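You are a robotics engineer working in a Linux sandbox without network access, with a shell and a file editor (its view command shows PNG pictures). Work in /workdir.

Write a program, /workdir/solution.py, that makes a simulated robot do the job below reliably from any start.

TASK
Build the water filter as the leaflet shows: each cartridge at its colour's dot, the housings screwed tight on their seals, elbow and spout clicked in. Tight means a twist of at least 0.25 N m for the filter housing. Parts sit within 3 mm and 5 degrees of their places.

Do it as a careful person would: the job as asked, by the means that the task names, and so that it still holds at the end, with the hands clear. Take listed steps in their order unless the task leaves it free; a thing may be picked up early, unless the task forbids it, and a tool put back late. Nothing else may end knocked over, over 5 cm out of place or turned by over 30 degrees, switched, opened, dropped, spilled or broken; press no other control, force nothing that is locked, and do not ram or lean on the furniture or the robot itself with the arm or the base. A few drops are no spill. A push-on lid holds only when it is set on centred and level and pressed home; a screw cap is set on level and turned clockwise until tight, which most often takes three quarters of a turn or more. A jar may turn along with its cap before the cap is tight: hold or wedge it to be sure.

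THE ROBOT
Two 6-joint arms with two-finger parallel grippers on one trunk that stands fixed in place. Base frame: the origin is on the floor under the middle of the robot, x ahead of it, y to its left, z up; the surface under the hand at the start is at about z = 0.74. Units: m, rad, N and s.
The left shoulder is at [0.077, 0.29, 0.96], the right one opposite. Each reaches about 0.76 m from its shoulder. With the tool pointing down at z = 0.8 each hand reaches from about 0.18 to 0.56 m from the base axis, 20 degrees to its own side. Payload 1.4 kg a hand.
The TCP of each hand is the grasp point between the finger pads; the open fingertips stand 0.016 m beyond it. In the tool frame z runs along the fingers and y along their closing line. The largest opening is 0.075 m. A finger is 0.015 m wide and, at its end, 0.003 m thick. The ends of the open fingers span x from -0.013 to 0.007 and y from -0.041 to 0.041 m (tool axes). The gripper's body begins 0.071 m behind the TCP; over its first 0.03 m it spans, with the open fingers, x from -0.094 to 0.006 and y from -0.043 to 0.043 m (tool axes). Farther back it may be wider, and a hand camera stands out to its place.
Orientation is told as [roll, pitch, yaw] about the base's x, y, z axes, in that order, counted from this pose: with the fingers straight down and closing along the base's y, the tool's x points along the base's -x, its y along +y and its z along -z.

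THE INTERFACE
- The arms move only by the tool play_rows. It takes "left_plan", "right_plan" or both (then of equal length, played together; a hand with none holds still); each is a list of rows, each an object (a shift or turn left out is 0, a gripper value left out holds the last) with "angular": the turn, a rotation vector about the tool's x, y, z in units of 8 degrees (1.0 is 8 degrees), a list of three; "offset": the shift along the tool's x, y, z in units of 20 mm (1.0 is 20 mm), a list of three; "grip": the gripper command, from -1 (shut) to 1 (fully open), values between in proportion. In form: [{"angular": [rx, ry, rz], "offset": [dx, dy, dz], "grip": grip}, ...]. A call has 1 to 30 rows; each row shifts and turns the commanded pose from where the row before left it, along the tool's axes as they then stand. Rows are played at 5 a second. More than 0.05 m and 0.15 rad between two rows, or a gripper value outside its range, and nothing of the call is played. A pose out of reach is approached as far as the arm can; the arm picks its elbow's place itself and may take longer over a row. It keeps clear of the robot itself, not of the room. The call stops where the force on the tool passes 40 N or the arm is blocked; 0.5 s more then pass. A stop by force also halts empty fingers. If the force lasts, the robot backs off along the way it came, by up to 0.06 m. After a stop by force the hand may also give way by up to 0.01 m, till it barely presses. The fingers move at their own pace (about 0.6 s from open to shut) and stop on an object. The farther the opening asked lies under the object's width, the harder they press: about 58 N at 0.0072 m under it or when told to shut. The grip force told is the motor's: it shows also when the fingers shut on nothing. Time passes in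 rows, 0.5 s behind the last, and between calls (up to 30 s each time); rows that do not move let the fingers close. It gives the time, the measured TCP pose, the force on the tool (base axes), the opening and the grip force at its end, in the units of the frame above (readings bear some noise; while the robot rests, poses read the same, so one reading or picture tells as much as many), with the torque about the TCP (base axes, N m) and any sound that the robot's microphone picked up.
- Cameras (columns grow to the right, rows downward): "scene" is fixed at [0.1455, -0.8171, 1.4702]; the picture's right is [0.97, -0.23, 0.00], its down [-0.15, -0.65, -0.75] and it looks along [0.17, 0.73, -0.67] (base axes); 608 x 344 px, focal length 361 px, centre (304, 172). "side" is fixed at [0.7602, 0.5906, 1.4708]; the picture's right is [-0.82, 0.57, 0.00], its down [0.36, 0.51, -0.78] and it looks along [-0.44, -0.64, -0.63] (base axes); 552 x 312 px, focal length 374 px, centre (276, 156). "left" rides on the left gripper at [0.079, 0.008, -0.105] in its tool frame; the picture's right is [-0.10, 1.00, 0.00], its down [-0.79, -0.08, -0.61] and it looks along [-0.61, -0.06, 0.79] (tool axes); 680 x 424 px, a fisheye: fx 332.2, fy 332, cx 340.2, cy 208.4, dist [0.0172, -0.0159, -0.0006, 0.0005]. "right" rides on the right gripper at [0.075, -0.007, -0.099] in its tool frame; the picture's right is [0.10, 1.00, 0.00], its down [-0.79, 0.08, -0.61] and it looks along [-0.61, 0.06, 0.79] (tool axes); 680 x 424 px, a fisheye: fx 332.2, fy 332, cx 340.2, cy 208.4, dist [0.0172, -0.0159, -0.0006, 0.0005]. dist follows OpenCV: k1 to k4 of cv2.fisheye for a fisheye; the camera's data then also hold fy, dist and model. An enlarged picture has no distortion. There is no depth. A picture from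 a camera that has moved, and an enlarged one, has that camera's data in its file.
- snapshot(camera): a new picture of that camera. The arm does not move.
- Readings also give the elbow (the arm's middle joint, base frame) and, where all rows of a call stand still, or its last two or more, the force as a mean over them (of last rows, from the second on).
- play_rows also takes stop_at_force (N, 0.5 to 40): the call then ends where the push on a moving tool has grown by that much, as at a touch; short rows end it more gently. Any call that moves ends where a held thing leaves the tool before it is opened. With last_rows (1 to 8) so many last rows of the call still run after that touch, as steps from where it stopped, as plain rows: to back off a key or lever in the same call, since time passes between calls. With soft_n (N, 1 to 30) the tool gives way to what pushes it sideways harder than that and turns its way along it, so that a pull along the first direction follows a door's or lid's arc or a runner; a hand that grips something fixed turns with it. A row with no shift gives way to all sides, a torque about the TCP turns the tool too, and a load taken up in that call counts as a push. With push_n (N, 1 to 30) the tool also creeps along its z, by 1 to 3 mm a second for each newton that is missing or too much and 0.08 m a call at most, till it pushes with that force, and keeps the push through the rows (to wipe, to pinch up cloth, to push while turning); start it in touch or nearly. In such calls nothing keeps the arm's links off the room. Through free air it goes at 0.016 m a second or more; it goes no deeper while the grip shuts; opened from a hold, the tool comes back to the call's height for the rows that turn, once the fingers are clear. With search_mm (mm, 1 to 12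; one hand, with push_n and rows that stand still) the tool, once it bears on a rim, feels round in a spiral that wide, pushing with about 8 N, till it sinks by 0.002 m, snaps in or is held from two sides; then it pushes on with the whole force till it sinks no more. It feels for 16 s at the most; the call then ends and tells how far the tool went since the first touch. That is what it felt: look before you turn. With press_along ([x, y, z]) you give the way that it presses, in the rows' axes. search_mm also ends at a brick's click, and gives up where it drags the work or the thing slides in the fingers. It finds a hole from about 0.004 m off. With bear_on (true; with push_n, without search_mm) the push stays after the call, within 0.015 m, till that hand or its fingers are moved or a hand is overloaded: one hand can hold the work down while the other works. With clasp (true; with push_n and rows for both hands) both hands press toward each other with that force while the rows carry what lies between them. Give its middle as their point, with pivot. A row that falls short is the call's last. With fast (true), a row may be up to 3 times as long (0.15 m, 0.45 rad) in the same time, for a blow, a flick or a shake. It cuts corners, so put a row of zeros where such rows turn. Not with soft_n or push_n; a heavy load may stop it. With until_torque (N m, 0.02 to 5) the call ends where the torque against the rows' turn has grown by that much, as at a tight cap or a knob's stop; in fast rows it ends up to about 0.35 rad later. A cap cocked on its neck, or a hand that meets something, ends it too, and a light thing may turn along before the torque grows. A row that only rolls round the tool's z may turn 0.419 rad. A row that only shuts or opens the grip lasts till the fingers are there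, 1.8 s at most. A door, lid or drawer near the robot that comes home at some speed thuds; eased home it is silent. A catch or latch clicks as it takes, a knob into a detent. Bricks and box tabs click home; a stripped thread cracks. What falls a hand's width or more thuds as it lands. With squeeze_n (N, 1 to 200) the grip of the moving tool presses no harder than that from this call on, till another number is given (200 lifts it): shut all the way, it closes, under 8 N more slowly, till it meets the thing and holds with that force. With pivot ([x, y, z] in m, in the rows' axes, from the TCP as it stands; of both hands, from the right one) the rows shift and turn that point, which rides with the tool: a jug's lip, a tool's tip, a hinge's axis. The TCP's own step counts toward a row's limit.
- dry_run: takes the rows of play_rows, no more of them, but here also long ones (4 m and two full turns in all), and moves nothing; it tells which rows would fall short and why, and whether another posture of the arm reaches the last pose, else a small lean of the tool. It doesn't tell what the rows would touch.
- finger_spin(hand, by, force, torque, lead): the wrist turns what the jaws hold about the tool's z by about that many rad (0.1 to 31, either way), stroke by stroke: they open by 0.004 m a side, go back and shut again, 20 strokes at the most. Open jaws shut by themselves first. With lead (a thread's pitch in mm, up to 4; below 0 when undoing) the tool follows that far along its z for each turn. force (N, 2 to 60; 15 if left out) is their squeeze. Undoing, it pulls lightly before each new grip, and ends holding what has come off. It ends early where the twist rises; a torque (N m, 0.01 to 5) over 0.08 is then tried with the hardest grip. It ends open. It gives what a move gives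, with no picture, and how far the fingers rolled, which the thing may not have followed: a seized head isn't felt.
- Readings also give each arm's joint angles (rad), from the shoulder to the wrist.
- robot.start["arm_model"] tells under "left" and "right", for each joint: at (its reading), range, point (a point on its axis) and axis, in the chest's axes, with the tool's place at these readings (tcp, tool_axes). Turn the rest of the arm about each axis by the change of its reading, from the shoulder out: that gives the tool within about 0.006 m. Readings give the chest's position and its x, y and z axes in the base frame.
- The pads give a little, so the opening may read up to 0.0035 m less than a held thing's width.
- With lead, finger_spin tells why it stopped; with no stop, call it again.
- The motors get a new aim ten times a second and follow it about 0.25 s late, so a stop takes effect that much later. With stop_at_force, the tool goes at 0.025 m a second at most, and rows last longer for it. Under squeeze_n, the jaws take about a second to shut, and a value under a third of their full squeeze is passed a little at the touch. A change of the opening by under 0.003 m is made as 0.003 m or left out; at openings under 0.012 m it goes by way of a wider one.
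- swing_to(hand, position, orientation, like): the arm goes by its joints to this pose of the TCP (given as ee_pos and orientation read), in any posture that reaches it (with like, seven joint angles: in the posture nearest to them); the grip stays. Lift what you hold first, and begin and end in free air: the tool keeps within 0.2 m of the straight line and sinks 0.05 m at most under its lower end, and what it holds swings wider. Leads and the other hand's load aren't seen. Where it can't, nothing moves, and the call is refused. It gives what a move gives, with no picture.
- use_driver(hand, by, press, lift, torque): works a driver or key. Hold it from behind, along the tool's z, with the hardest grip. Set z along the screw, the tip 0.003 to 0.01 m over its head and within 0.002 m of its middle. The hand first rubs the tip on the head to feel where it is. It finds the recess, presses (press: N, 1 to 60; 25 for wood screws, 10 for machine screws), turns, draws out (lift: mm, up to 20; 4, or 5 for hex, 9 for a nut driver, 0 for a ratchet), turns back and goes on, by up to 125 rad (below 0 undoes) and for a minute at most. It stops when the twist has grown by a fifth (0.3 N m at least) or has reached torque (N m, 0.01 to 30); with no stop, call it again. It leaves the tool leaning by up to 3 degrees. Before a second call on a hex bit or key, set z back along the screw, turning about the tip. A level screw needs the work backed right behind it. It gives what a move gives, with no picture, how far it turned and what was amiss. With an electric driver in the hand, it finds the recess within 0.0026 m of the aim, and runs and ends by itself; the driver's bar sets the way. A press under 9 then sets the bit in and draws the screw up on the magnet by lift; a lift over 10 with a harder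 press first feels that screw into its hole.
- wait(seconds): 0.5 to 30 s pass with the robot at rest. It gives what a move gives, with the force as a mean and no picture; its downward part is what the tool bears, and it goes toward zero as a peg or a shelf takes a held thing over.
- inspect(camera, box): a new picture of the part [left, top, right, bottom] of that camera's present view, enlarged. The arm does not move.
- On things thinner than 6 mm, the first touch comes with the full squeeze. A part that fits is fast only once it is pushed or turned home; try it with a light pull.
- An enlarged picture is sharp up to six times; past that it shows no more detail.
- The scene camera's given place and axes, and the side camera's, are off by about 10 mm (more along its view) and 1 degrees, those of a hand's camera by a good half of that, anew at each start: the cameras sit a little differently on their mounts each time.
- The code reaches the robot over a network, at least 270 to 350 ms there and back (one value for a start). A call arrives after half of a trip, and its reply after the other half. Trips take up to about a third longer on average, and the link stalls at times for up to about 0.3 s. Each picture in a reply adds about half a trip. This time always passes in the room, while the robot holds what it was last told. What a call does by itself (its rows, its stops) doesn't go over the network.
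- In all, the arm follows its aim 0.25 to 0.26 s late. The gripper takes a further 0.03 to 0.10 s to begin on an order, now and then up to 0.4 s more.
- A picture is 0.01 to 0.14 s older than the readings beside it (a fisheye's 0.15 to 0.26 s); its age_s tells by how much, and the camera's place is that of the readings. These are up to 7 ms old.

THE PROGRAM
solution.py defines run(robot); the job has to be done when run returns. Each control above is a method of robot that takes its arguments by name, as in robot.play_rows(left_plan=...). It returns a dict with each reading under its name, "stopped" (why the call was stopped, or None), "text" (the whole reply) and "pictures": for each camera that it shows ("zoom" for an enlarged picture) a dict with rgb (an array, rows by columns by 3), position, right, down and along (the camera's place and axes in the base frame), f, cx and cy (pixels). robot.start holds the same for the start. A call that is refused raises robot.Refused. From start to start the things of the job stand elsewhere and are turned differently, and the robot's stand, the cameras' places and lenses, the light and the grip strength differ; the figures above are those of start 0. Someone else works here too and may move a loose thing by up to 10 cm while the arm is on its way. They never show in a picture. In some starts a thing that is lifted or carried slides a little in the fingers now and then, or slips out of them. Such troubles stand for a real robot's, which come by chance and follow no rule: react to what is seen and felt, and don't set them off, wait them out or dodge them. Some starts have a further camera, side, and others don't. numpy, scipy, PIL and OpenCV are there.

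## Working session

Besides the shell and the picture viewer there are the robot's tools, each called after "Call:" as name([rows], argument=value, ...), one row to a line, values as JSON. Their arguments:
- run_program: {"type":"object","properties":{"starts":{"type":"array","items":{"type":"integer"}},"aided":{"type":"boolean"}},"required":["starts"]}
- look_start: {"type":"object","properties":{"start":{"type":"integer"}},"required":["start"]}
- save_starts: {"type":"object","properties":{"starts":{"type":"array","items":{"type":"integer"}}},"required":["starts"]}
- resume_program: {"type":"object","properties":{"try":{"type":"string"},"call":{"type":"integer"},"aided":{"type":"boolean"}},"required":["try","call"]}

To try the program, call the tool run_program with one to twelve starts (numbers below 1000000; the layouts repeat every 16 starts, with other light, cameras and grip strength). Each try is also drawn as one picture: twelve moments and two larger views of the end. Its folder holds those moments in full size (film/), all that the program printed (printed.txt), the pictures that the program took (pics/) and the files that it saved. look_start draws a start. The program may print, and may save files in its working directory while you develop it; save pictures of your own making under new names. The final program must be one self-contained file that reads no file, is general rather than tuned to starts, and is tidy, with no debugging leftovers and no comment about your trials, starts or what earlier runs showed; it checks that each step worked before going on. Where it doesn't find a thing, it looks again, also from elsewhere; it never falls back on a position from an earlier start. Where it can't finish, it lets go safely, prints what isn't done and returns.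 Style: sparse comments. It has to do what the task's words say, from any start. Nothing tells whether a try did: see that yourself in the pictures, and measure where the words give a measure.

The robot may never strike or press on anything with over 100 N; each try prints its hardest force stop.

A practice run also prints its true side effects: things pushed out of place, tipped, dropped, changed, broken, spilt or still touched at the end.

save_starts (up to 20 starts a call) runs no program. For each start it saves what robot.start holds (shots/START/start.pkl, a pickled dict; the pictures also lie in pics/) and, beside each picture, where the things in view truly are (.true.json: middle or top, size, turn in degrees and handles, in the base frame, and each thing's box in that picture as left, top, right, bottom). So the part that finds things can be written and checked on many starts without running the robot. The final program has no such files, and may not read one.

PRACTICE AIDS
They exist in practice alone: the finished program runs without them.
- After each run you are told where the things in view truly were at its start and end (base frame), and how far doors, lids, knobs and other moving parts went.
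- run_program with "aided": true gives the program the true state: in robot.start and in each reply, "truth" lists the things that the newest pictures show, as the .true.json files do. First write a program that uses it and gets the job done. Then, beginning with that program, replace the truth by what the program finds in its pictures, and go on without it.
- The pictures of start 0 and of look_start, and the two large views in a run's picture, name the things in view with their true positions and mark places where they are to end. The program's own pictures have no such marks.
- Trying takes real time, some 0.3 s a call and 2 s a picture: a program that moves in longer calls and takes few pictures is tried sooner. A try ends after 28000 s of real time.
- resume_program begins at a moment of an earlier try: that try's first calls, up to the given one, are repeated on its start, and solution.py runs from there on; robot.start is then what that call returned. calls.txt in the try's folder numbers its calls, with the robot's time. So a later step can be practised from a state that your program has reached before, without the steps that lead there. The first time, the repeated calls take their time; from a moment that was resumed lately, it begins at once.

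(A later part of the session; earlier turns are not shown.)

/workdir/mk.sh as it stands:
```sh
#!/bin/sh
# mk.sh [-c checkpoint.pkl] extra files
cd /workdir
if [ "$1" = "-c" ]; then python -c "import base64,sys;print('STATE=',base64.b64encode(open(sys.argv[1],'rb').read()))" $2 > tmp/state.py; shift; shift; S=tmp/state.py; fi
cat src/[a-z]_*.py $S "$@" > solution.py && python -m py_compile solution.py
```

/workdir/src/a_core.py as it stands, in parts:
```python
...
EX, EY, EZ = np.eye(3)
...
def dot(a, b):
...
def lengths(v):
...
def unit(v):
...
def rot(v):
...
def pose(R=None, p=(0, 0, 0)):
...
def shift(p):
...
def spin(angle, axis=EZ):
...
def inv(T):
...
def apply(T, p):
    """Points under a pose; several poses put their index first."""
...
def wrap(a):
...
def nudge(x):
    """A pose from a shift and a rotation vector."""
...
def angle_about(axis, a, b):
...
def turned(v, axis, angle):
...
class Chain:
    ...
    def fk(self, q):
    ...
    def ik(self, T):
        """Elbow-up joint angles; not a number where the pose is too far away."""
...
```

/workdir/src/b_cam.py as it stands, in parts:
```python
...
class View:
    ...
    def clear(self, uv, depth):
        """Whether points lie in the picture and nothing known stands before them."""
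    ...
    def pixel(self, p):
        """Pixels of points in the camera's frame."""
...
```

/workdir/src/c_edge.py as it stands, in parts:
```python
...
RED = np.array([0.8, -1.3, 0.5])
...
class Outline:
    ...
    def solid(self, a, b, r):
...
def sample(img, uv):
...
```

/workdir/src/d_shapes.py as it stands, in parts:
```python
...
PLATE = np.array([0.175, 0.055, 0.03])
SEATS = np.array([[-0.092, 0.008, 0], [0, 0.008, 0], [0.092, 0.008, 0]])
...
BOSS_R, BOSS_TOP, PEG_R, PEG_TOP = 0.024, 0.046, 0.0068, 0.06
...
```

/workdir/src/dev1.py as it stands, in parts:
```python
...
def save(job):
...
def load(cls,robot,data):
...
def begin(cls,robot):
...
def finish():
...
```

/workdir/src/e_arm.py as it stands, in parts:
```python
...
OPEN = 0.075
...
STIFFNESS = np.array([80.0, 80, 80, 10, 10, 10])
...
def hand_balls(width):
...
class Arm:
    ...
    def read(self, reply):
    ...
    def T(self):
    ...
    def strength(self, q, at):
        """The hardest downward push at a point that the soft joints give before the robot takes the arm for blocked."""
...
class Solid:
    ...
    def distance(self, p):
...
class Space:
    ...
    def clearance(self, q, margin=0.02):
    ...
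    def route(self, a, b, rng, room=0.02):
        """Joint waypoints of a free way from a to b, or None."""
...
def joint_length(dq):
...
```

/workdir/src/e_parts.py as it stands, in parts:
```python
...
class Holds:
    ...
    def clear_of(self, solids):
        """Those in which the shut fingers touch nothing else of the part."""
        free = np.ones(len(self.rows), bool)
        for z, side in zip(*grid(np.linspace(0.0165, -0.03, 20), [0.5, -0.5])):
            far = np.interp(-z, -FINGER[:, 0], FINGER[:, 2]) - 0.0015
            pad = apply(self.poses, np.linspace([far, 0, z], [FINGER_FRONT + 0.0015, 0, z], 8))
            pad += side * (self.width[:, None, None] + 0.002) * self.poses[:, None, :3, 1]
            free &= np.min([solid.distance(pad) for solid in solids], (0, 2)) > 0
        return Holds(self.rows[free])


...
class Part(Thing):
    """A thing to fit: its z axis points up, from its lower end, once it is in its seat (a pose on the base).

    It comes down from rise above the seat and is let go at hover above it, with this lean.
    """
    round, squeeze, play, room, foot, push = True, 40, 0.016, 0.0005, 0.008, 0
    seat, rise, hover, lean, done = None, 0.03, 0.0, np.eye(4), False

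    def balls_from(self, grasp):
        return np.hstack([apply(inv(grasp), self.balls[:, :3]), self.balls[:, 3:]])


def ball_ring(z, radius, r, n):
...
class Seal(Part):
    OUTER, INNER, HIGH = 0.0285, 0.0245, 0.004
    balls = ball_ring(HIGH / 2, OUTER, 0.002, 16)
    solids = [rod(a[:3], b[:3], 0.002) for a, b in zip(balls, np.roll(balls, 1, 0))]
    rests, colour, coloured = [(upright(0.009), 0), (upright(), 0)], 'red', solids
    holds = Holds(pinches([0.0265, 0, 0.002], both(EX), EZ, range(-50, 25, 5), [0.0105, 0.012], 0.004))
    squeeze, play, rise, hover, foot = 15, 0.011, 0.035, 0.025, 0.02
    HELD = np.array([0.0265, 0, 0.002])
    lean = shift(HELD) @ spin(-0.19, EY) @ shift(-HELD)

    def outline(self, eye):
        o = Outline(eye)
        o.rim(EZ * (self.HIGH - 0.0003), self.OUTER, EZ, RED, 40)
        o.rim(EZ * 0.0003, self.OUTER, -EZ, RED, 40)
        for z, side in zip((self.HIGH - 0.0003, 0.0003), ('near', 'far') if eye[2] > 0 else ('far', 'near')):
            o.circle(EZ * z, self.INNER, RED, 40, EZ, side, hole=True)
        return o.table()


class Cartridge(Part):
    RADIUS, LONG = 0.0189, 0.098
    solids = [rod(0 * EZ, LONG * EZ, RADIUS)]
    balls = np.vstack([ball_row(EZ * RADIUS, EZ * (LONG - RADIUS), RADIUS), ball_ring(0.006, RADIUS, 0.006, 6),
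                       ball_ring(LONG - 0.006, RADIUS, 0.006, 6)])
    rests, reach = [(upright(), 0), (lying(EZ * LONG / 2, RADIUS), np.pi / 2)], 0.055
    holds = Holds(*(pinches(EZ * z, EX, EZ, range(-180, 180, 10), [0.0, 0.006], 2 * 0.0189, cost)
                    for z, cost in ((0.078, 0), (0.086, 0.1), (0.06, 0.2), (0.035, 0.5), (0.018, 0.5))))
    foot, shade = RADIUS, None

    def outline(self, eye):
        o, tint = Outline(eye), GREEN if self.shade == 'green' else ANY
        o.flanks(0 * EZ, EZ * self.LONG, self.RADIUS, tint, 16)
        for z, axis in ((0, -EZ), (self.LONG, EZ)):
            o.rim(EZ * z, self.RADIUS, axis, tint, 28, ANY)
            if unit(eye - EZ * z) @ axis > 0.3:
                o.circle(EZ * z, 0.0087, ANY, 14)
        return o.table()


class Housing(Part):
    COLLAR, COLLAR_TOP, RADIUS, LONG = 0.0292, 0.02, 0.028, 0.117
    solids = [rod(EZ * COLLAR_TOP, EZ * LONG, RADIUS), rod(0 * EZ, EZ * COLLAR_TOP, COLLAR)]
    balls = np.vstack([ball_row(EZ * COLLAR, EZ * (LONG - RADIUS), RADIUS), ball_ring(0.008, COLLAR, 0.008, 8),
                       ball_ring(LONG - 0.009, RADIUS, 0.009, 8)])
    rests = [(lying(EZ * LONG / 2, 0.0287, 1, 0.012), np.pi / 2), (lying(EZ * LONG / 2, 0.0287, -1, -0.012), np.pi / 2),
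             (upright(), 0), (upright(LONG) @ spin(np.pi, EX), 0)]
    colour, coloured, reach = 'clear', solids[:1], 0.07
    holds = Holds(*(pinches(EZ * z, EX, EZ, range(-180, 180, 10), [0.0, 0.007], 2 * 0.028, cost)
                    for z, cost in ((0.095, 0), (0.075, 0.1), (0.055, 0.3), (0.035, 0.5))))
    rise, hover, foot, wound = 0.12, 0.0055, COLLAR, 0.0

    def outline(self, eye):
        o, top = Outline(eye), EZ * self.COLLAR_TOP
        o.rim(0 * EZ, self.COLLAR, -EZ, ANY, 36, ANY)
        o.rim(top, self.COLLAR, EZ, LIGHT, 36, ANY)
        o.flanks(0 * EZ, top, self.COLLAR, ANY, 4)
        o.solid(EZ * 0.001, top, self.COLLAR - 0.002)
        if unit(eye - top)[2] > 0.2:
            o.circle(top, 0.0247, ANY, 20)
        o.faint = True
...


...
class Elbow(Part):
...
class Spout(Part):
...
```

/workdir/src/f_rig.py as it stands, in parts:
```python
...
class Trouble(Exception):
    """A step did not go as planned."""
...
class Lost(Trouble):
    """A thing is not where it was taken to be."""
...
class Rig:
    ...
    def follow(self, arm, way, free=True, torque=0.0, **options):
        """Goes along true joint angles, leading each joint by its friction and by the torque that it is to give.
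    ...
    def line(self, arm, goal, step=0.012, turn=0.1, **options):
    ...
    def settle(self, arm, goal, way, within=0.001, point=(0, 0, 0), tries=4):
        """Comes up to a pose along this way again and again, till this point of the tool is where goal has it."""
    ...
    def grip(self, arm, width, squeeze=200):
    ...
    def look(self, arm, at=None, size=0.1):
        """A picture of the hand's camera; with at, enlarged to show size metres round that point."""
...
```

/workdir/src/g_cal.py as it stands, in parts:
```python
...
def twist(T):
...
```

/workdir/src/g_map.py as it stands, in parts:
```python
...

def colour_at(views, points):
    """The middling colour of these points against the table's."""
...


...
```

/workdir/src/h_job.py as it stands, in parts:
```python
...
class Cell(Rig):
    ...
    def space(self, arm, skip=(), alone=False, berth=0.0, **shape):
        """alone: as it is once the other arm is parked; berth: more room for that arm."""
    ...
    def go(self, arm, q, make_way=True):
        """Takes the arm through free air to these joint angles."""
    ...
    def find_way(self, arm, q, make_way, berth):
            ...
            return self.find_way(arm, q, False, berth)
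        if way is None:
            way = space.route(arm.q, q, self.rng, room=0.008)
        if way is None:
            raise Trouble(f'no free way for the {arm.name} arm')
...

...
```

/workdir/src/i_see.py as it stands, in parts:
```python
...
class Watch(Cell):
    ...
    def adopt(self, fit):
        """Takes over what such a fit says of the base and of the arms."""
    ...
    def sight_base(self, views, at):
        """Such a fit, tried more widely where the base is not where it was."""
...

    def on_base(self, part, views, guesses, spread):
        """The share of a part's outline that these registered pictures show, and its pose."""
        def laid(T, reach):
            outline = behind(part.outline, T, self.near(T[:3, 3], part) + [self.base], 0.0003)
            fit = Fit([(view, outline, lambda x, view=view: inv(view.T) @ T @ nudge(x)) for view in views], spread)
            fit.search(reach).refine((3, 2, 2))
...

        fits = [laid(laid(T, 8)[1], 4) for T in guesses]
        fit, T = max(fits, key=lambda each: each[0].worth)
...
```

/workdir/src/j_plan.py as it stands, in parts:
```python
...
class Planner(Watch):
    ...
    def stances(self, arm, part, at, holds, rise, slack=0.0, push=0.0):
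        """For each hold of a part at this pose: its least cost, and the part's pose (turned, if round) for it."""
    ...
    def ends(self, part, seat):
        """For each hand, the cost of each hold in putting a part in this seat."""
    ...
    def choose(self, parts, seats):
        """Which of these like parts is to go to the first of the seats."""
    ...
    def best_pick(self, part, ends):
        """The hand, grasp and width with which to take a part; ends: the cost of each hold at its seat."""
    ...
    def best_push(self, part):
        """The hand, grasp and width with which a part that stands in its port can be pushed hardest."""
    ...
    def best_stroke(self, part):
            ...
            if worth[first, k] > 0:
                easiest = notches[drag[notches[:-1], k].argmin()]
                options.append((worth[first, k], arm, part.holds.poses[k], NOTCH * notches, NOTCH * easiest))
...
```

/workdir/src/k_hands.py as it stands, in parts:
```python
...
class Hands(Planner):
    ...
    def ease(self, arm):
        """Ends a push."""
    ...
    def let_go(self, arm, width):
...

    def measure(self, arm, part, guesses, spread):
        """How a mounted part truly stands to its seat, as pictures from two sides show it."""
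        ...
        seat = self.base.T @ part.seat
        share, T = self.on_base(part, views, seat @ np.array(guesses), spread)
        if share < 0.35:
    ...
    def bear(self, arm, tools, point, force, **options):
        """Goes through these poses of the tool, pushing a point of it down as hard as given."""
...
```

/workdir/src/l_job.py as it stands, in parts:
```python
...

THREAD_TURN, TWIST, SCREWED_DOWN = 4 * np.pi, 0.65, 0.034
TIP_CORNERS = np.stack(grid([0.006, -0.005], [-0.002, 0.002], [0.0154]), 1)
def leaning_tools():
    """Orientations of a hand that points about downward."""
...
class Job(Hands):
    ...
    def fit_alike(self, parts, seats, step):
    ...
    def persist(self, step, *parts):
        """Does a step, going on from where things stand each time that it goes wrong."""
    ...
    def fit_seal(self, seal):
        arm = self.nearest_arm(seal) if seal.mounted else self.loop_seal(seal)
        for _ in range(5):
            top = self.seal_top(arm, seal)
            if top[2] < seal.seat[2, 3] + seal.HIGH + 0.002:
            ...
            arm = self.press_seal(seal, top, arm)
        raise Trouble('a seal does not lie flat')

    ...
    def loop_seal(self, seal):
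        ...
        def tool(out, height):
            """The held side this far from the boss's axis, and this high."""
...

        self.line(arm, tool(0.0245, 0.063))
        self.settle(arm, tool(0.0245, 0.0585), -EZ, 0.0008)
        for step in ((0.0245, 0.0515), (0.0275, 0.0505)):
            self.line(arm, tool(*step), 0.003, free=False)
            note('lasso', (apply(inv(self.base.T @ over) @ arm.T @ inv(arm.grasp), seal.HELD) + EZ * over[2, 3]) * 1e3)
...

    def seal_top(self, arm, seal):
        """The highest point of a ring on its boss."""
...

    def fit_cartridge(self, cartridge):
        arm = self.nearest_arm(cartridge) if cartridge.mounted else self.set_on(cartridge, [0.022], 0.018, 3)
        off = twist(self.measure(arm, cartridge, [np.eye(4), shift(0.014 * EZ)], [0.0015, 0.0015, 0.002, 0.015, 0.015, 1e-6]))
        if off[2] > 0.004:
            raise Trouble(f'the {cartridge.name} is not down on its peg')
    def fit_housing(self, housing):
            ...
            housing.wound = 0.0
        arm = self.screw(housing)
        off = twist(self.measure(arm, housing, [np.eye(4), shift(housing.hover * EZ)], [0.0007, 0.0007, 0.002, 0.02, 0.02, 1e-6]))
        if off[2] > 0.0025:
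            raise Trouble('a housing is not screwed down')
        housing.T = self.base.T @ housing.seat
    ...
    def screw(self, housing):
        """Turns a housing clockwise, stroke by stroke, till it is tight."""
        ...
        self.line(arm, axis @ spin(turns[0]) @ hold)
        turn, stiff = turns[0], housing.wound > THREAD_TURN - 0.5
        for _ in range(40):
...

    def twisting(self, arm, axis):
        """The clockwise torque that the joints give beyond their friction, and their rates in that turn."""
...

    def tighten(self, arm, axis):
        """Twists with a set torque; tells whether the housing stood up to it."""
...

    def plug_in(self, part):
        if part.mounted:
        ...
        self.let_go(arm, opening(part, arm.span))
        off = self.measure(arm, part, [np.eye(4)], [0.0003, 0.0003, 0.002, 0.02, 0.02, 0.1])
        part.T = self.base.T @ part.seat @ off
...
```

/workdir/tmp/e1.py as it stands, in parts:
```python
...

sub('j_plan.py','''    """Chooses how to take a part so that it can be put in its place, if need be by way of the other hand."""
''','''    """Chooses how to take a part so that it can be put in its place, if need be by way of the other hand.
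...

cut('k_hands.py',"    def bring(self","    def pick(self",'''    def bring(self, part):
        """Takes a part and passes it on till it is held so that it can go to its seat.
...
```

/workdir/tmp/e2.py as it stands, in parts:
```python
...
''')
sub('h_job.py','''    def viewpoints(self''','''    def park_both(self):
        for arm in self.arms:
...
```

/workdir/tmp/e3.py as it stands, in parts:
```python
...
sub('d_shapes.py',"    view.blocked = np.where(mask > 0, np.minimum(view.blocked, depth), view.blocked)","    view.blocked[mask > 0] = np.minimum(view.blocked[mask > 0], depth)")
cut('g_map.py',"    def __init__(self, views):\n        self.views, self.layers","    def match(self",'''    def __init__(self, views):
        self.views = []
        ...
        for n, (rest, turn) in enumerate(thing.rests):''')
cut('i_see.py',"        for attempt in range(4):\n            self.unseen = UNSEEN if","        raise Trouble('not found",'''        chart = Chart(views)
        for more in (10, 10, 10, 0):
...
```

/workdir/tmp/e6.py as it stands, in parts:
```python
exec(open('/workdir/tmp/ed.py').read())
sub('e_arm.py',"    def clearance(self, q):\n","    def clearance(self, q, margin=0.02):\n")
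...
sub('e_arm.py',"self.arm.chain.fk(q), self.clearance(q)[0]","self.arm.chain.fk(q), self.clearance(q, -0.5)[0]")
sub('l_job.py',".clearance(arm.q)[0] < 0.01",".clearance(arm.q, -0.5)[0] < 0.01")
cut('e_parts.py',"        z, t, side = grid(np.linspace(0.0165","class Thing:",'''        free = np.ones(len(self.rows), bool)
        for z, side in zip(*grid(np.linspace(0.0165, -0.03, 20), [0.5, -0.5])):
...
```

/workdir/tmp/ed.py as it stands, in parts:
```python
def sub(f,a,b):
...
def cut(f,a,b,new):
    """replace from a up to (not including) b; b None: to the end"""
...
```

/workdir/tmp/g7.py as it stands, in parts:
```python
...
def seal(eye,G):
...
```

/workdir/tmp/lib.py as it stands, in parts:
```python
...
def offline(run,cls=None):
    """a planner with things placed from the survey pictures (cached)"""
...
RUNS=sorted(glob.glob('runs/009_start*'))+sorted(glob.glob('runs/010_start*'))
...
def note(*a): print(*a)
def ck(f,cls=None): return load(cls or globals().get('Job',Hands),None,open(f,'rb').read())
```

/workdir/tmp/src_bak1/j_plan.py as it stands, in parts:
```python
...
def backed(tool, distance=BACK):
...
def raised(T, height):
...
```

```bash
cd /workdir && cat > tmp/e7.py <<'EOF'
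exec(open('/workdir/tmp/ed.py').read())
# routes
sub('h_job.py','''        if way is None:
            way = space.route(arm.q, q, self.rng, room=0.008)
''','''        for room in (0.008, 0.004):
            way = space.route(arm.q, q, self.rng, room) if way is None else way
''')
sub('e_parts.py','''"""Those in which the shut fingers touch nothing else of the part."""
        free = np.ones(len(self.rows), bool)
''','''"""Those in which the shut fingers touch nothing else of the part, and from which they get clear of it."""
        places, radii = hand_balls(0.03)
        free = np.min([solid.distance(apply(backed(self.poses), places)) - radii for solid in solids], (0, 2)) > 0.01
''')
# measuring
sub('e_parts.py','''    def balls_from(self, grasp):''','''    give = [0.0003, 0.0003, 0.002, 0.02, 0.02, 0.1]

    def standings(self, views, seat):
        """The poses that it may have on its seat; it differs from one of them by about give."""
        return [seat]

    def balls_from(self, grasp):''')
sub('e_parts.py',"np.eye(4), False\n\n    give","np.eye(4), False\n    give")
sub('e_parts.py','''    lean = shift(HELD) @ spin(-0.19, EY) @ shift(-HELD)
''','''    lean = shift(HELD) @ spin(-0.29, EY) @ shift(-HELD)
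    give = [0.001, 0.001, 0.003, 0.08, 0.08, 1e-6]

    def standings(self, views, seat):
        return [seat, red_ring(views, raised(seat, 0.008), ball_ring(self.HIGH / 2, self.HELD[0], 0, 24)[:, :3])]
''')
sub('e_parts.py','''    foot, shade = RADIUS, None
''','''    foot, shade, give = RADIUS, None, [0.0015, 0.0015, 0.002, 0.015, 0.015, 1e-6]

    def standings(self, views, seat):
        return [seat, raised(seat, PEG_TOP - BOSS_TOP)]
''')
sub('e_parts.py','''COLLAR, 0.0
''','''COLLAR, 0.0
    give = [0.0007, 0.0007, 0.002, 0.02, 0.02, 1e-6]

    def standings(self, views, seat):
        return [seat, raised(seat, self.hover)]
''')
sub('g_map.py','''def colour_at(''','''def red_ring(views, T, points):
    """The pose near T in which these points of a ring fall on red in all the pictures."""
    rng, maps = np.random.default_rng(0), []
    for view in views:
        red = np.log(view.soft + 8) @ np.float32(RED)
        maps.append(cv2.distanceTransform(np.uint8(red < np.median(red) + 0.35), cv2.DIST_L2, 3) / view.f[0])
    x = rng.normal(size=(4000, 6)) * [0.008, 0.008, 0.006, 0.25, 0.25, 0]
    for far in np.geomspace(0.005, 0.0015, 6):
        poses, cost = T @ pose(rot(x[:, 3:]), x[:, :3]), 0
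        for view, distances in zip(views, maps):
            p = apply(inv(view.T) @ poses, points)
            uv, depth = view.pixel(p), lengths(p)
            cost += np.where(view.clear(uv, depth), np.minimum(sample(distances, uv) * depth / far, 1), 0.5).mean(1)
        best = x[np.argsort(cost)[:30]]
        x = np.vstack([best, best[rng.integers(30, size=1500)] + rng.normal(size=(1500, 6)) * far * [0.4, 0.4, 0.4, 15, 15, 0]])
    return T @ nudge(best[0])


def colour_at(''')
sub('k_hands.py',"    def measure(self, arm, part, guesses, spread):","    def measure(self, arm, part):")
sub('k_hands.py',"self.on_base(part, views, seat @ np.array(guesses), spread)","self.on_base(part, views, seat)")
sub('i_see.py',"    def on_base(self, part, views, guesses, spread):","    def on_base(self, part, views, seat):")
sub('i_see.py',"for view in views], spread)","for view in views], part.give)")
sub('i_see.py',"for T in guesses]","for T in part.standings(views, seat)]")
sub('l_job.py',"self.measure(arm, cartridge, [np.eye(4), shift(0.014 * EZ)], [0.0015, 0.0015, 0.002, 0.015, 0.015, 1e-6]))\n        if off[2] > 0.004:","self.measure(arm, cartridge))\n        if off[2] > 0.004:")
sub('l_job.py',"        off = twist(self.measure(arm, cartridge))\n        if off[2] > 0.004:","        if self.measure(arm, cartridge)[2, 3] > 0.004:")
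cut('l_job.py',"        arm = self.screw(housing)","            raise Trouble('a housing is not screwed","        if self.measure(self.screw(housing), housing)[2, 3] > 0.0015:\n")
sub('l_job.py',"self.measure(arm, part, [np.eye(4)], [0.0003, 0.0003, 0.002, 0.02, 0.02, 0.1])","self.measure(arm, part)")
# seals
cut('l_job.py',"        for _ in range(5):\n            top =","        raise Trouble('a seal does not",'''        for _ in range(7):
            ring = apply(self.measure(arm, seal), ball_ring(seal.HIGH, seal.HELD[0], 0, 72)[:, :3])
            out, height = lengths(ring[:, :2]), ring[:, 2]
            far, top = out.argmax(), height.argmax()
            if out[far] > 0.045:
                raise Lost(seal)
            if out[far] > 0.0295 and height[top] > 0.014:
                low, start = max(height[far] - 0.006, 0.0005), out[far] + 0.009
                stroke = [(start, low + 0.005), (start, low), (out[far], low), (seal.OUTER, low)]
                arm = self.poke(seal, ring[far], stroke, arm)
            elif height[top] > seal.HIGH + 0.002:
                r, z = min(out[top], 0.0265), height[top]
                stroke = [(r, max(z, 0.016) + 0.005), (r, z), (r, z - 0.003), (0.0265, min(z - 0.006, 0.016)), (0.0265, 0.01)]
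                arm = self.poke(seal, ring[top], np.maximum(stroke, [0, 0.0075]), arm)
            else:
                return
''')
cut('l_job.py',"        self.line(arm, tool(0.0245, 0.063))","            self.line(arm, tool(*step)",'''        self.line(arm, tool(0.022, 0.067))
        self.settle(arm, tool(0.022, 0.0635), -EZ, 0.0008)
        for step in ((0.022, 0.0515), (0.0262, 0.0505)):
''')
cut('l_job.py',"    def seal_top(self","    def fit_cartridge(",'''    def poke(self, seal, toward, stroke, first):
        """Draws a fingertip along a stroke (radii and heights) on one side of a seal's boss; gives the hand used."""
        spot = lambda out, height: apply(self.base.T @ seal.seat, out * unit(toward * [1, 1, 0]) + height * EZ)
        turns = leaning_tools()
        corners = TIP_CORNERS[apply(turns, TIP_CORNERS)[..., 2].argmin(1)]
        above = [stroke[0][0], 0.05]
        tools = np.array([shift(spot(*each)) @ turns @ shift(-corners) for each in (stroke[1], stroke[-1], above)])
        options = []
        for arm in self.arms:
            q = arm.chain.ik(tools)
            margin = arm.chain.margin(q).min(0)
            room, rub = (np.min([self.space(arm, skip, alone=True, width=0.0).clearance(each) for each in q[:2]], 0)
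                         for skip in ([seal, self.base], [seal]))
            cost = 0.6 * np.exp(-np.maximum(margin, 0) / 0.12) - 300 * np.minimum(rub, 0.001) + 0.5 * joint_length(q[2] - arm.q)
            cost = np.where((margin > 0.06) & (room > 0.005), cost + 0.2 * (arm is not first), np.inf)
            options.append((cost.min(), arm, cost.argmin()))
        cost, arm, k = min(options, key=lambda option: option[0])
        note('poke', arm.name, round(cost, 2), np.round(np.array(stroke) * 1e3).tolist(), turns[k][:3, 2])
        if not np.isfinite(cost):
            raise Trouble('no way was found to press the seal down')
        goal = lambda out, height: shift(spot(out, height)) @ turns[k] @ shift(-corners[k])
        self.grip(arm, 0.0, 10)
        self.go(arm, arm.chain.ik(goal(*above)))
        self.line(arm, goal(above[0], 0.036))
        self.adopt(self.sight_base([self.look(arm, spot(*stroke[-1]), 0.07)], spot(*stroke[-1])))
        self.settle(arm, goal(*stroke[0]), -EZ, 0.0008, corners[k])
        self.follow(arm, arm.chain.ik(np.array([goal(*each) for each in stroke[1:]])), False)
        note('poked', (apply(arm.T, corners[k]) - spot(*stroke[-1])) * 1e3)
        self.line(arm, goal(0.001 + above[0] if above[0] > 0.03 else 0.0265, 0.05))
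        return arm

''')
sub('l_job.py',"goal(0.001 + above[0] if above[0] > 0.03 else 0.0265, 0.05)","goal(max(above[0], stroke[-1][0]), above[1])")
# screwing
cut('l_job.py',"        turn, stiff = turns[0], housing.wound","    def twisting(",'''        turn, stiff, drags = turns[0], False, [0.1, 0.1]
        for _ in range(40):
            self.grip(arm, 0, 45)
            if abs(arm.width - 2 * housing.RADIUS) > 0.004:
                raise Lost(housing)
            before = arm.T
            if stiff and self.tighten(arm, axis, np.median(drags)):
                self.let_go(arm, OPEN)
                return arm
            stiff = not stiff and self.stroke(arm, axis, turn - turns[-1], THREAD_TURN - housing.wound, drags)
            turned_by = wrap(angle_about(EZ, arm.T[:3, 1], before[:3, 1]) - 1.5) + 1.5
            housing.wound += turned_by
            note('turned', round(np.degrees(housing.wound)), stiff, np.round(drags[-3:], 2), arm.moment)
            self.ease(arm)
            self.grip(arm, OPEN)
            if housing.wound > 2 * THREAD_TURN:
                break
            reached, turn = turn - turned_by, easiest if stiff else turns[0]
            back = np.linspace(reached, turn, int(abs(turn - reached) / 0.12) + 2)
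            self.follow(arm, arm.chain.ik(axis @ spin(back) @ hold))
        raise Trouble('a housing does not get tight')

    def stroke(self, arm, axis, most, slack, drags):
        """Turns the hand clockwise about an axis, slowly once the slack is used up; tells whether it got stiff.

        drags: the torques met so far, which this adds to.
        """
        grasp, done = inv(axis) @ arm.T, 0.0
        while done < most - 0.05:
            steps = np.arange(1, 8) * (0.1 if done < slack - 0.9 else 0.04)
            steps = done + steps * min(1, (most - done) / steps[-1])
            try:
                self.bear(arm, axis @ spin(-steps) @ grasp, inv(grasp)[:3, 3], 4, until_torque=0.4)
            except Stopped:
                return True
            done, torque = steps[-1], self.twisting(arm, axis)[0]
            if torque > np.median(drags) + 0.35:
                return True
            drags.append(torque)
        return False

''')
cut('l_job.py',"    def tighten(self","    def plug_in(",'''    def tighten(self, arm, axis, drag):
        """Twists with a set torque beyond the drag of free turning; tells whether the housing stood up to it."""
        for _ in range(4):
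            rate = self.twisting(arm, axis)[1]
            lead = rate * (TWIST + drag) / (rate ** 2 @ STIFFNESS)
            self.follow(arm, arm.q + lead * np.array([[0.5], [1], [1], [1]]), False)
            note('tighten', self.twisting(arm, axis)[0], drag, arm.moment + np.cross(arm.T[:3, 3] - axis[:3, 3], arm.force))
            if self.twisting(arm, axis)[0] > 0.7 * TWIST + drag:
                return True
        return False

''')
sub('l_job.py',"4 * np.pi, 0.65,","4 * np.pi, 0.6,")
sub('j_plan.py',"notches[drag[notches[:-1], k].argmin()]","notches[drag[notches[:max(len(notches) - 2, 1)], k].argmin()]")
EOF
python tmp/e7.py && cat >> tmp/lib.py <<'EOF'
def ck_at(run,n):
    """state at call n: the checkpoint before it, with the arms as the log has them"""
    f=[x for x in sorted(glob.glob(run+'/ck*')) if int(x[-8:-4])<=n][-1]; c=ck(f)
    for l in pickle.load(open(run+'/log.pkl','rb')):
        if l['n']>n: break
        if 'left_ee_pos' in l['r']:
            for a in c.arms: a.read(l['r'])
        if 'aim' in l: a=getattr(c,l['arm']); a.aim=l['aim']; a.trim=np.zeros(6)
    NCALL[0]=n; return c
def keep(c,name):
    import os
    save(c); os.replace(f'ck{NCALL[0]:04d}.pkl',name)
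EOF
sed -n '132,137p' runs/046_start43/calls.txt | cut -c1-120
cat > tmp/t5.py <<'EOF'
exec(open('tmp/lib.py').read())
print(len(Elbow.holds.cost),len(Spout.holds.cost))
c=ck_at('runs/046_start43',135)
s=[s for s in c.seals if not s.done]; s=max(s,key=lambda s:-abs(s.T[1,3]-.088)); print(s.T[:3,3])
s.seat=shift(SEATS[0]+EZ*.03); s.mounted=True; s.T=c.base.T@s.seat
keep(c,'tmp/c43.pkl')
EOF
python tmp/t5.py; cat tmp/q5.py | head -30
```

```text
132 339.9 s play_rows
133 341.4 s play_rows
134 342.9 s play_rows
135 345.0 s play_rows
136 345.6 s inspect
137 350.4 s wait
2532 1650
[0.3033 0.0912 0.749 ]
CHECKPOINT
exec(open('/workdir/tmp/lib.py').read())
def give(arm,q,at,tilt=0):
    pts,ax=arm.chain.axes(q); tcp=arm.chain.fk(q)[:,:3,3]
    out=unit((at-pts[:,3])*[1,1,0]+0.3*(at-pts[:,0])*[1,1,0])
    F=-EZ+tilt*out
    dq=dot(np.cross(ax,(at-pts)),F[...,None,:])/STIFFNESS
    return np.linalg.norm((np.cross(ax,tcp[:,None]-pts)*dq[...,None]).sum(1),axis=1),np.linalg.norm((ax*dq[...,None]).sum(1),axis=1)
for r in RUNS:
    c=offline(r); B=c.base.T; line=r[-2:]+' B %.2f %.2f %4d'%(*c.base.T[:2,3],np.degrees(np.arctan2(c.base.T[1,0],c.base.T[0,0])))
    for k in range(3):
        c.seals[k].T=B@shift(SEATS[k]+EZ*.03); c.cartridges[k].T=B@shift(SEATS[k]+EZ*BOSS_TOP); c.housings[k].T=B@shift(SEATS[k]+EZ*.034)
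    for w,p,S in (('e',c.elbow,B@shift(PORTS['elbow']+EZ*.03)@spin(np.pi)),('d',c.spout,B@shift(PORTS['spout']+EZ*.03))):
        best=[]
        for a in c.arms:
            e=c.stances(a,p,S,p.holds,p.rise)[0]; ok=np.isfinite(e)
            if ok.any():
                q=a.chain.ik(S@p.holds.poses[ok]); g,an=give(a,q,S[:3,3]); k=g.argmin(); best.append((g[k],an[k],a.name[0],p.holds.poses[ok][k,2,3],give(a,q,S[:3,3],.35)[0].min()))
        g,an,n,z,g2=min(best); line+=' | %s %s F %4.1f (ang %4.1f) z%3d tilted %4.1f'%(w,n,0.1/g,0.3/an,z*1e3,0.1/g2)
        p.T=S
        if w=='e':
            turns=leaning_tools(); corners=TIP_CORNERS[apply(turns,TIP_CORNERS)[...,2].argmin(1)]; at=apply(S,EZ*.048)
            tools=shift(at)@turns@shift(-corners); best=[]
            for a in c.arms:
                q=a.chain.ik(tools); ok=(a.chain.margin(q)>.06)&(c.space(a,[p],alone=True,width=0.).clearance(q)>.002)
                if ok.any(): best.append(give(a,q[ok],at)[0].min())
            line+=' press %4.1f'%(0.1/min(best+[9]))
    print(line,flush=True)
```

```bash
cd /workdir && cat > tmp/q6.py <<'EOF'
exec(open('/workdir/tmp/lib.py').read())
N=[]
def note(*a): N.append(a)
for r in RUNS:
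    c=offline(r,Job); B=c.base.T; line=r[-2:]
    N.clear(); c.choose(c.seals,shift(SEATS[[1,0,2]]+EZ*.03)); line+=' '+str(N[0][1]).replace(' ','')
    for k in range(3):
        c.seals[k].T=B@shift(SEATS[k]+EZ*.03); c.cartridges[k].T=B@shift(SEATS[k]+EZ*BOSS_TOP); c.housings[k].T=B@shift(SEATS[k]+EZ*.034)
    for p in (c.elbow,c.spout):
        try: c.best_pick(p,c.ends(p,p.seat)); line+=' ok'
        except Trouble as e: line+=' NO'
        p.T=B@p.seat; a,g,w=c.best_push(p); line+=' %.0f'%a.strength(a.chain.ik(p.T@g),p.T[:3,3])
    print(line,flush=True)
EOF
nohup python tmp/q6.py > tmp/q6.out 2>&1 &
cd /workdir; cat > exp7.py <<'EOF'
def run(robot):
    c=begin(Job,robot)
    try:
        s=[s for s in c.seals if s.mounted and not s.done][0]
        c.persist(c.fit_seal,s)
        c.fit_alike(c.seals, shift(SEATS[[1,0,2]] + EZ * PLATE[2]), c.fit_seal)
    except Exception:
        note(traceback.format_exc()); print('EXC'); save(c)
    finish()
EOF
sh mk.sh -c tmp/c43.pkl src/dev1.py exp7.py
```

```text
(no output)
```

Call:
resume_program(try="runs/046_start43", call=135, aided=true)

```text
start 43: the program ran to its end; ended at 500 s after 73 calls; force stops 0; side effects: none; picture: runs/047_start43/film.png
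truly, at the start (base frame, m): water filter base middle [0.557, 0.096, 0.77], turned 91.0 degrees; red seal middle [0.265, 0.168, 0.751], turned -63.0 degrees; white filter cartridge middle [0.322, -0.278, 0.789], turned -138.0 degrees; red seal middle [0.306, 0.088, 0.751], turned -63.0 degrees; black filter cartridge middle [0.32, -0.138, 0.789], turned -153.0 degrees; red seal middle [0.347, 0.008, 0.751], turned -63.0 degrees; green filter cartridge middle [0.416, -0.382, 0.789], turned 91.0 degrees; filter housing middle [0.258, 0.289, 0.769], turned -139.0 degrees; filter housing middle [0.44, 0.453, 0.769], turned -37.0 degrees; filter housing middle [0.437, 0.306, 0.769], turned -93.0 degrees; swan-neck spout middle [0.504, -0.178, 0.747], turned -96.0 degrees; blue inlet elbow middle [0.392, -0.291, 0.748], turned -68.0 degrees; wooden rest middle [0.306, 0.088, 0.744], turned -63.0 degrees
truly, at the end (base frame, m): water filter base middle [0.557, 0.096, 0.77], turned 91.0 degrees; red seal middle [0.547, 0.188, 0.772], turned -20.0 degrees; white filter cartridge middle [0.322, -0.278, 0.789], turned -138.0 degrees; red seal middle [0.55, 0.004, 0.772], turned 118.0 degrees; black filter cartridge middle [0.32, -0.138, 0.789], turned -153.0 degrees; red seal middle [0.548, 0.095, 0.772], turned -166.0 degrees; green filter cartridge middle [0.416, -0.382, 0.789], turned 91.0 degrees; filter housing middle [0.258, 0.289, 0.769], turned -139.0 degrees; filter housing middle [0.44, 0.453, 0.769], turned -37.0 degrees; filter housing middle [0.437, 0.306, 0.769], turned -93.0 degrees; swan-neck spout middle [0.504, -0.178, 0.747], turned -96.0 degrees; blue inlet elbow middle [0.392, -0.291, 0.748], turned -68.0 degrees; leaflet middle [0.748, 0.107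, 0.873], turned -88.0 degrees; wooden rest middle [0.304, 0.089, 0.744], turned -63.0 degrees
```

```bash
cd /workdir && cat tmp/q6.out; grep -av "\] base\|\] sink\|CHECK" runs/047*/note.txt | cut -c1-170
```

```text
16 [[3.5,3.5,3.5],[3.5,3.5,3.5],[3.5,3.5,3.5]] ok 22 ok 15
17 [[1.0,1.0,1.0],[3.5,3.5,3.5],[3.5,3.5,3.5]] ok 17 ok 29
18 [[0.8,0.9,0.8],[0.9,0.9,0.8],[1.0,1.1,1.0]] ok 24 ok 26
19 [[1.0,1.0,1.0],[3.5,3.5,3.5],[0.8,0.8,0.9]] ok 31 ok 19
20 [[0.7,0.7,0.7],[0.7,0.7,0.7],[0.8,0.8,0.8]] ok 27 ok 14
21 [[1.1,3.4,0.8],[1.2,3.4,0.8],[1.1,3.4,0.8]] ok 16 ok 15
22 [[0.7,0.7,0.8],[0.7,0.7,0.8],[0.8,0.8,0.8]] ok 26 ok 15
23 [[0.8,0.8,0.8],[0.8,0.8,0.8],[0.8,0.8,0.8]] ok 28 ok 38
24 [[0.8,0.8,0.9],[0.8,0.8,0.9],[0.8,0.8,0.8]] ok 24 ok 15
25 [[0.8,0.8,0.8],[0.8,0.8,0.8],[0.8,0.8,0.8]] ok 31 ok 31
26 [[0.8,0.8,0.8],[0.8,0.8,0.8],[0.8,0.8,0.8]] ok 17 ok 15
27 [[0.8,0.8,0.8],[0.8,0.9,0.7],[0.8,0.9,0.8]] ok 18 ok 23
28 [[0.8,0.8,0.8],[0.8,0.8,0.8],[0.8,0.8,0.8]] ok 15 ok 20
29 [[0.8,0.8,0.8],[0.8,0.8,0.8],[0.8,0.8,0.8]] ok 24 ok 34
30 [[3.5,3.5,3.5],[3.5,3.5,3.5],[3.5,3.5,3.5]] ok 25 ok 27
31 [[0.8,0.8,0.8],[0.8,0.8,0.8],[0.8,0.8,0.8]] ok 26 ok 40
[139] on base seal [0.05, 0.67] 117 [ -96.7251    2.9132   39.5312  244.3828 -239.4998   -9.2169]
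[139] poke right 0.11 [[42.0, 6.0], [42.0, 0.0], [33.0, 0.0], [28.0, 0.0]] [ 0.3536  0.6124 -0.7071]
[148] poked [ 5.0557 -2.852   0.1359]
[152] on base seal [0.18, 0.72] 88 [ -91.462     8.1508   38.2586  174.1547 -277.9943    1.434 ]
[152] poke right -0.22 [[24.0, 26.0], [24.0, 21.0], [24.0, 18.0], [26.0, 15.0], [26.0, 10.0]] [ 0.2868  0.4967 -0.8192]
[160] poked [-3.5967 -1.3899 -1.6962]
[165] on base seal [0.74, 0.68] 82 [-91.7994   9.3605  29.1033  40.7324  14.8378  -0.0856]
[166] DONE seal [('red seal', [77.1, 291.7, 11.0], -63.0, [0.057, 0.057, 0.004]), ('red seal', [-91.9, 8.6, 32.0], 118.0, [0.057, 0.057, 0.004]), ('red seal', [-0.8, 9.0,
[166] choose [[0.8]]
[169] pick seal left 0.95 [-3.8834 -1.4983  0.    ]
[172] seize [-0.0063  0.5189 -0.4666 -2.3484 -0.0316  1.4368] 0.0051 0.004
[174] gauge seal 0.93 55 [ -1.2869  -0.627   -4.4408 -12.6094  13.9807   1.3989] [0. 0. 0. 0. 0. 0. 0. 0. 0.]
[181] gauge seal 0.65 113 [ -1.5843   0.2887   1.4298   1.3004 -21.3798   2.0832] [-0.3323  0.5491 -0.4455 -0.4475 -0.8748 -0.0349  0.2571 -1.2067  0.2079]
[187] lasso [20.588  -0.3116 53.9307]
[188] lasso [23.9655 -0.0592 54.1124]
[193] on base seal [0.53, 0.54] 128 [  90.9471    9.7757   39.8845 -268.5166 -232.5323    5.1868]
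[193] poke left -0.27 [[21.0, 28.0], [21.0, 23.0], [21.0, 20.0], [26.0, 16.0], [26.0, 10.0]] [ 0.2588 -0.     -0.9659]
[203] poked [-0.1049 -2.177   0.7806]
[207] on base seal [0.71, 0.72] 76 [92.2467  8.5005 29.7794 11.8999  9.4738 -0.0032]
[208] DONE seal [('red seal', [92.2, 8.4, 32.0], -20.0, [0.057, 0.057, 0.004]), ('red seal', [-91.9, 8.6, 32.0], 118.0, [0.057, 0.057, 0.004]), ('red seal', [-0.8, 9.0, 3
```

```bash
cd /workdir && cat > tmp/q7.py <<'EOF'
exec(open('/workdir/tmp/lib.py').read())
def note(*a): pass
def strength(self,q,at,F):
    points, axes = self.chain.axes(q)
    lead = axes * (dot(np.cross(axes, at - points),F) / STIFFNESS)[..., None]
    trail = np.cross(lead, self.chain.fk(q)[..., None, :3, 3] - points).sum(-2)
    return 1 / np.maximum(lengths(trail) / 0.1, lengths(lead.sum(-2)) / 0.3)
for r in RUNS:
    c=offline(r,Job); B=c.base.T; line=r[-2:]
    for k in range(3):
        c.seals[k].T=B@shift(SEATS[k]+EZ*.03); c.cartridges[k].T=B@shift(SEATS[k]+EZ*BOSS_TOP); c.housings[k].T=B@shift(SEATS[k]+EZ*.034)
    for p in (c.elbow,c.spout):
        p.T=B@p.seat; best=[]
        for a in c.arms:
            ok=np.isfinite(c.stances(a,p,p.T,p.holds,0.,.001)[0])
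            if ok.any():
                q=a.chain.ik(p.T@p.holds.poses[ok])
                best.append([np.max([strength(a,q,p.T[:3,3],EZ+t*turned(EX,EZ,np.array(az))) for az in np.arange(8)*np.pi/4]) for t in (0,.15,.25,.35)])
        line+='  '+str(np.max(best,0).round())
    print(line,flush=True)
EOF
python tmp/q7.py; grep -a "\] snap" runs/046_start3[256]/note.txt | cut -c15-150
```

```text
16  [22. 25. 26. 27.]  [15. 17. 19. 22.]
17  [17. 19. 21. 23.]  [29. 34. 41. 47.]
18  [27. 33. 36. 39.]  [26. 33. 35. 34.]
19  [32. 39. 54. 70.]  [19. 24. 29. 34.]
20  [30. 38. 41. 44.]  [14. 18. 20. 25.]
21  [16. 18. 18. 19.]  [15. 19. 22. 24.]
22  [29. 37. 39. 42.]  [15. 16. 19. 23.]
23  [28. 39. 48. 54.]  [38. 44. 46. 42.]
24  [25. 33. 39. 42.]  [15. 17. 18. 20.]
25  [31. 38. 40. 41.]  [33. 40. 42. 47.]
26  [17. 18. 19. 20.]  [15. 18. 21. 23.]
27  [19. 22. 25. 27.]  [23. 29. 33. 33.]
28  [15. 17. 18. 20.]  [20. 23. 27. 30.]
29  [25. 29. 31. 32.]  [34. 40. 41. 38.]
30  [25. 30. 32. 32.]  [27. 32. 35. 41.]
31  [28. 39. 50. 58.]  [42. 51. 55. 49.]
32/note.txt:[730] snap 6.0 [ 0.6019 -0.594   0.1483  1.2511 -5.2468  1.9517] [-8.5 -3.7  8.8]
32/note.txt:[731] snap 8.0 [ 1.3272 -0.9014 -0.5271  0.1722 -5.9678  3.5306] [-1.3  0.1  8.6]
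32/note.txt:[732] snap 10.0 [ 1.6462 -1.0944 -0.4917  3.054  -6.4023 -0.5213] [3.7 2.5 9.2]
32/note.txt:[733] snap 12.0 [ 1.5396 -1.2095 -0.9397  1.717  -3.586  -0.0908] [ 1.9  0.9 13. ]
32/note.txt:[734] snap 14.0 [ 1.5634 -0.7785 -2.1558 -1.7148 -2.5933 -0.6145] [-4.2 -0.8 15. ]
32/note.txt:[771] snap 6.0 [-2.4563  0.6247  0.4946  4.6364  7.3849  4.9717] [-2.4 -1.8  8.2]
32/note.txt:[772] snap 8.0 [-2.3684  0.7808  0.1854  3.8594  3.0124 -3.9434] [-3.5 -2.5 10.8]
32/note.txt:[773] snap 9.5 [-2.4812  0.0093 -1.0468  0.6302  2.1571 -2.9186] [0.7 1.3 5.4]
32/note.txt:[774] snap 9.5 [-3.0774 -0.1358 -1.2953 -2.7891  2.1694 -6.5891] [0.6 3.7 7. ]
32/note.txt:[775] snap 9.5 [-3.0104  0.1291 -1.4876  0.8999  2.3281 -8.5922] [3.6 3.7 4. ]
35/note.txt:[615] snap 6.0 [ 1.8223 -0.7267  1.0824 -1.2874  0.2317 -4.3136] [-0.3  1.3  6.9]
35/note.txt:[616] snap 8.0 [ 1.1266 -0.4322  0.7362 -0.8267  2.1506 -0.8432] [ 1.9 -0.8  8.6]
35/note.txt:[617] snap 10.0 [ 1.6777 -0.8868  0.1066 -0.1724  2.8431 -0.7046] [ 0.5 -0.5 13.6]
35/note.txt:[618] snap 12.0 [ 1.3119 -2.0928 -1.4715 -0.0574  4.7881 -0.6799] [-0.9  4.6 15.5]
35/note.txt:[669] snap 6.0 [-0.9648  0.4248 -0.836   2.7112  8.3717  7.4099] [ 0.9 -1.1  5.1]
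35/note.txt:[670] snap 8.0 [-0.6983  0.3417 -0.353   3.012   6.2036  2.9451] [-4.5 -2.1 10.3]
35/note.txt:[671] snap 10.0 [-0.7724  0.2669 -0.5849  3.17    5.7312  2.6382] [-3.5 -1.4 10. ]
35/note.txt:[672] snap 12.0 [-0.6219  0.4505 -0.5734  4.1072  5.9815  1.7239] [-2.4 -0.8 13. ]
35/note.txt:[673] snap 14.0 [-0.5034  0.4576 -1.2717  0.2845  5.4865  3.1254] [-1.3 -0.5 17.1]
35/note.txt:[674] snap 15.9 [-0.3638  0.5849 -1.5439  4.1061  2.6157  3.6079] [-7.5 -3.4 20.1]
35/note.txt:[675] snap 15.9 [ 0.2954  0.7873 -2.513   5.3828 -2.1774  5.123 ] [-5.2 -3.2 17.7]
36/note.txt:[639] snap 6.0 [-0.2296 -0.5424  1.0315  1.0766 -0.5278 -1.6683] [-4.5 -0.4  6.9]
36/note.txt:[640] snap 8.0 [-0.2083 -0.6508  0.7698  1.721   0.0534  2.599 ] [ 1.5  0.7 11.6]
36/note.txt:[641] snap 10.0 [-0.1829 -0.5149  0.201   1.0793 -1.335  -1.6511] [-1.  -0.3 12.2]
36/note.txt:[642] snap 12.0 [ 0.0544 -0.1944 -1.0125  1.3524 -2.5683 -1.5474] [ 1.   1.  14.7]
36/note.txt:[702] snap 6.0 [ 1.5416  0.8807  2.0394  2.0898 -3.7265  0.8601] [-4.   3.8  8.9]
36/note.txt:[703] snap 8.0 [ 2.4427  0.2872  2.3213 -3.4255 -0.3376 -0.7511] [-4.1  3.7 10.2]
36/note.txt:[704] snap 9.0 [ 3.18   -0.9724  1.3936 -5.6049 -4.1583 -9.9735] [-3.8  5.6  9.6]
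36/note.txt:[705] snap 9.0 [ 3.413  -0.6604  0.9235 -5.0887 -0.3471 -8.2593] [-6.7  6.3  9.4]
36/note.txt:[706] snap 9.0 [  4.7827   0.0838   1.1118  -1.141   -2.6635 -11.7318] [-4.   3.4 11.6]
36/note.txt:[724] snap 6.0 [-1.9944  1.1919 -1.9015  0.6049 -8.873  18.1426] [-7.3 -0.4 10.5]
36/note.txt:[725] snap 8.0 [-2.051   1.0292 -3.2015  4.0146 -7.2872 17.3465] [ 5.6  4.1 14.5]
36/note.txt:[726] snap 10.0 [-2.2437  0.8805 -3.3379  4.1007 -5.342  17.1106] [-2.   0.9 14. ]
36/note.txt:[727] snap 12.0 [-3.0262  1.0905 -3.2204  2.1833 -7.948  11.708 ] [-0.8  1.1 19.4]
```

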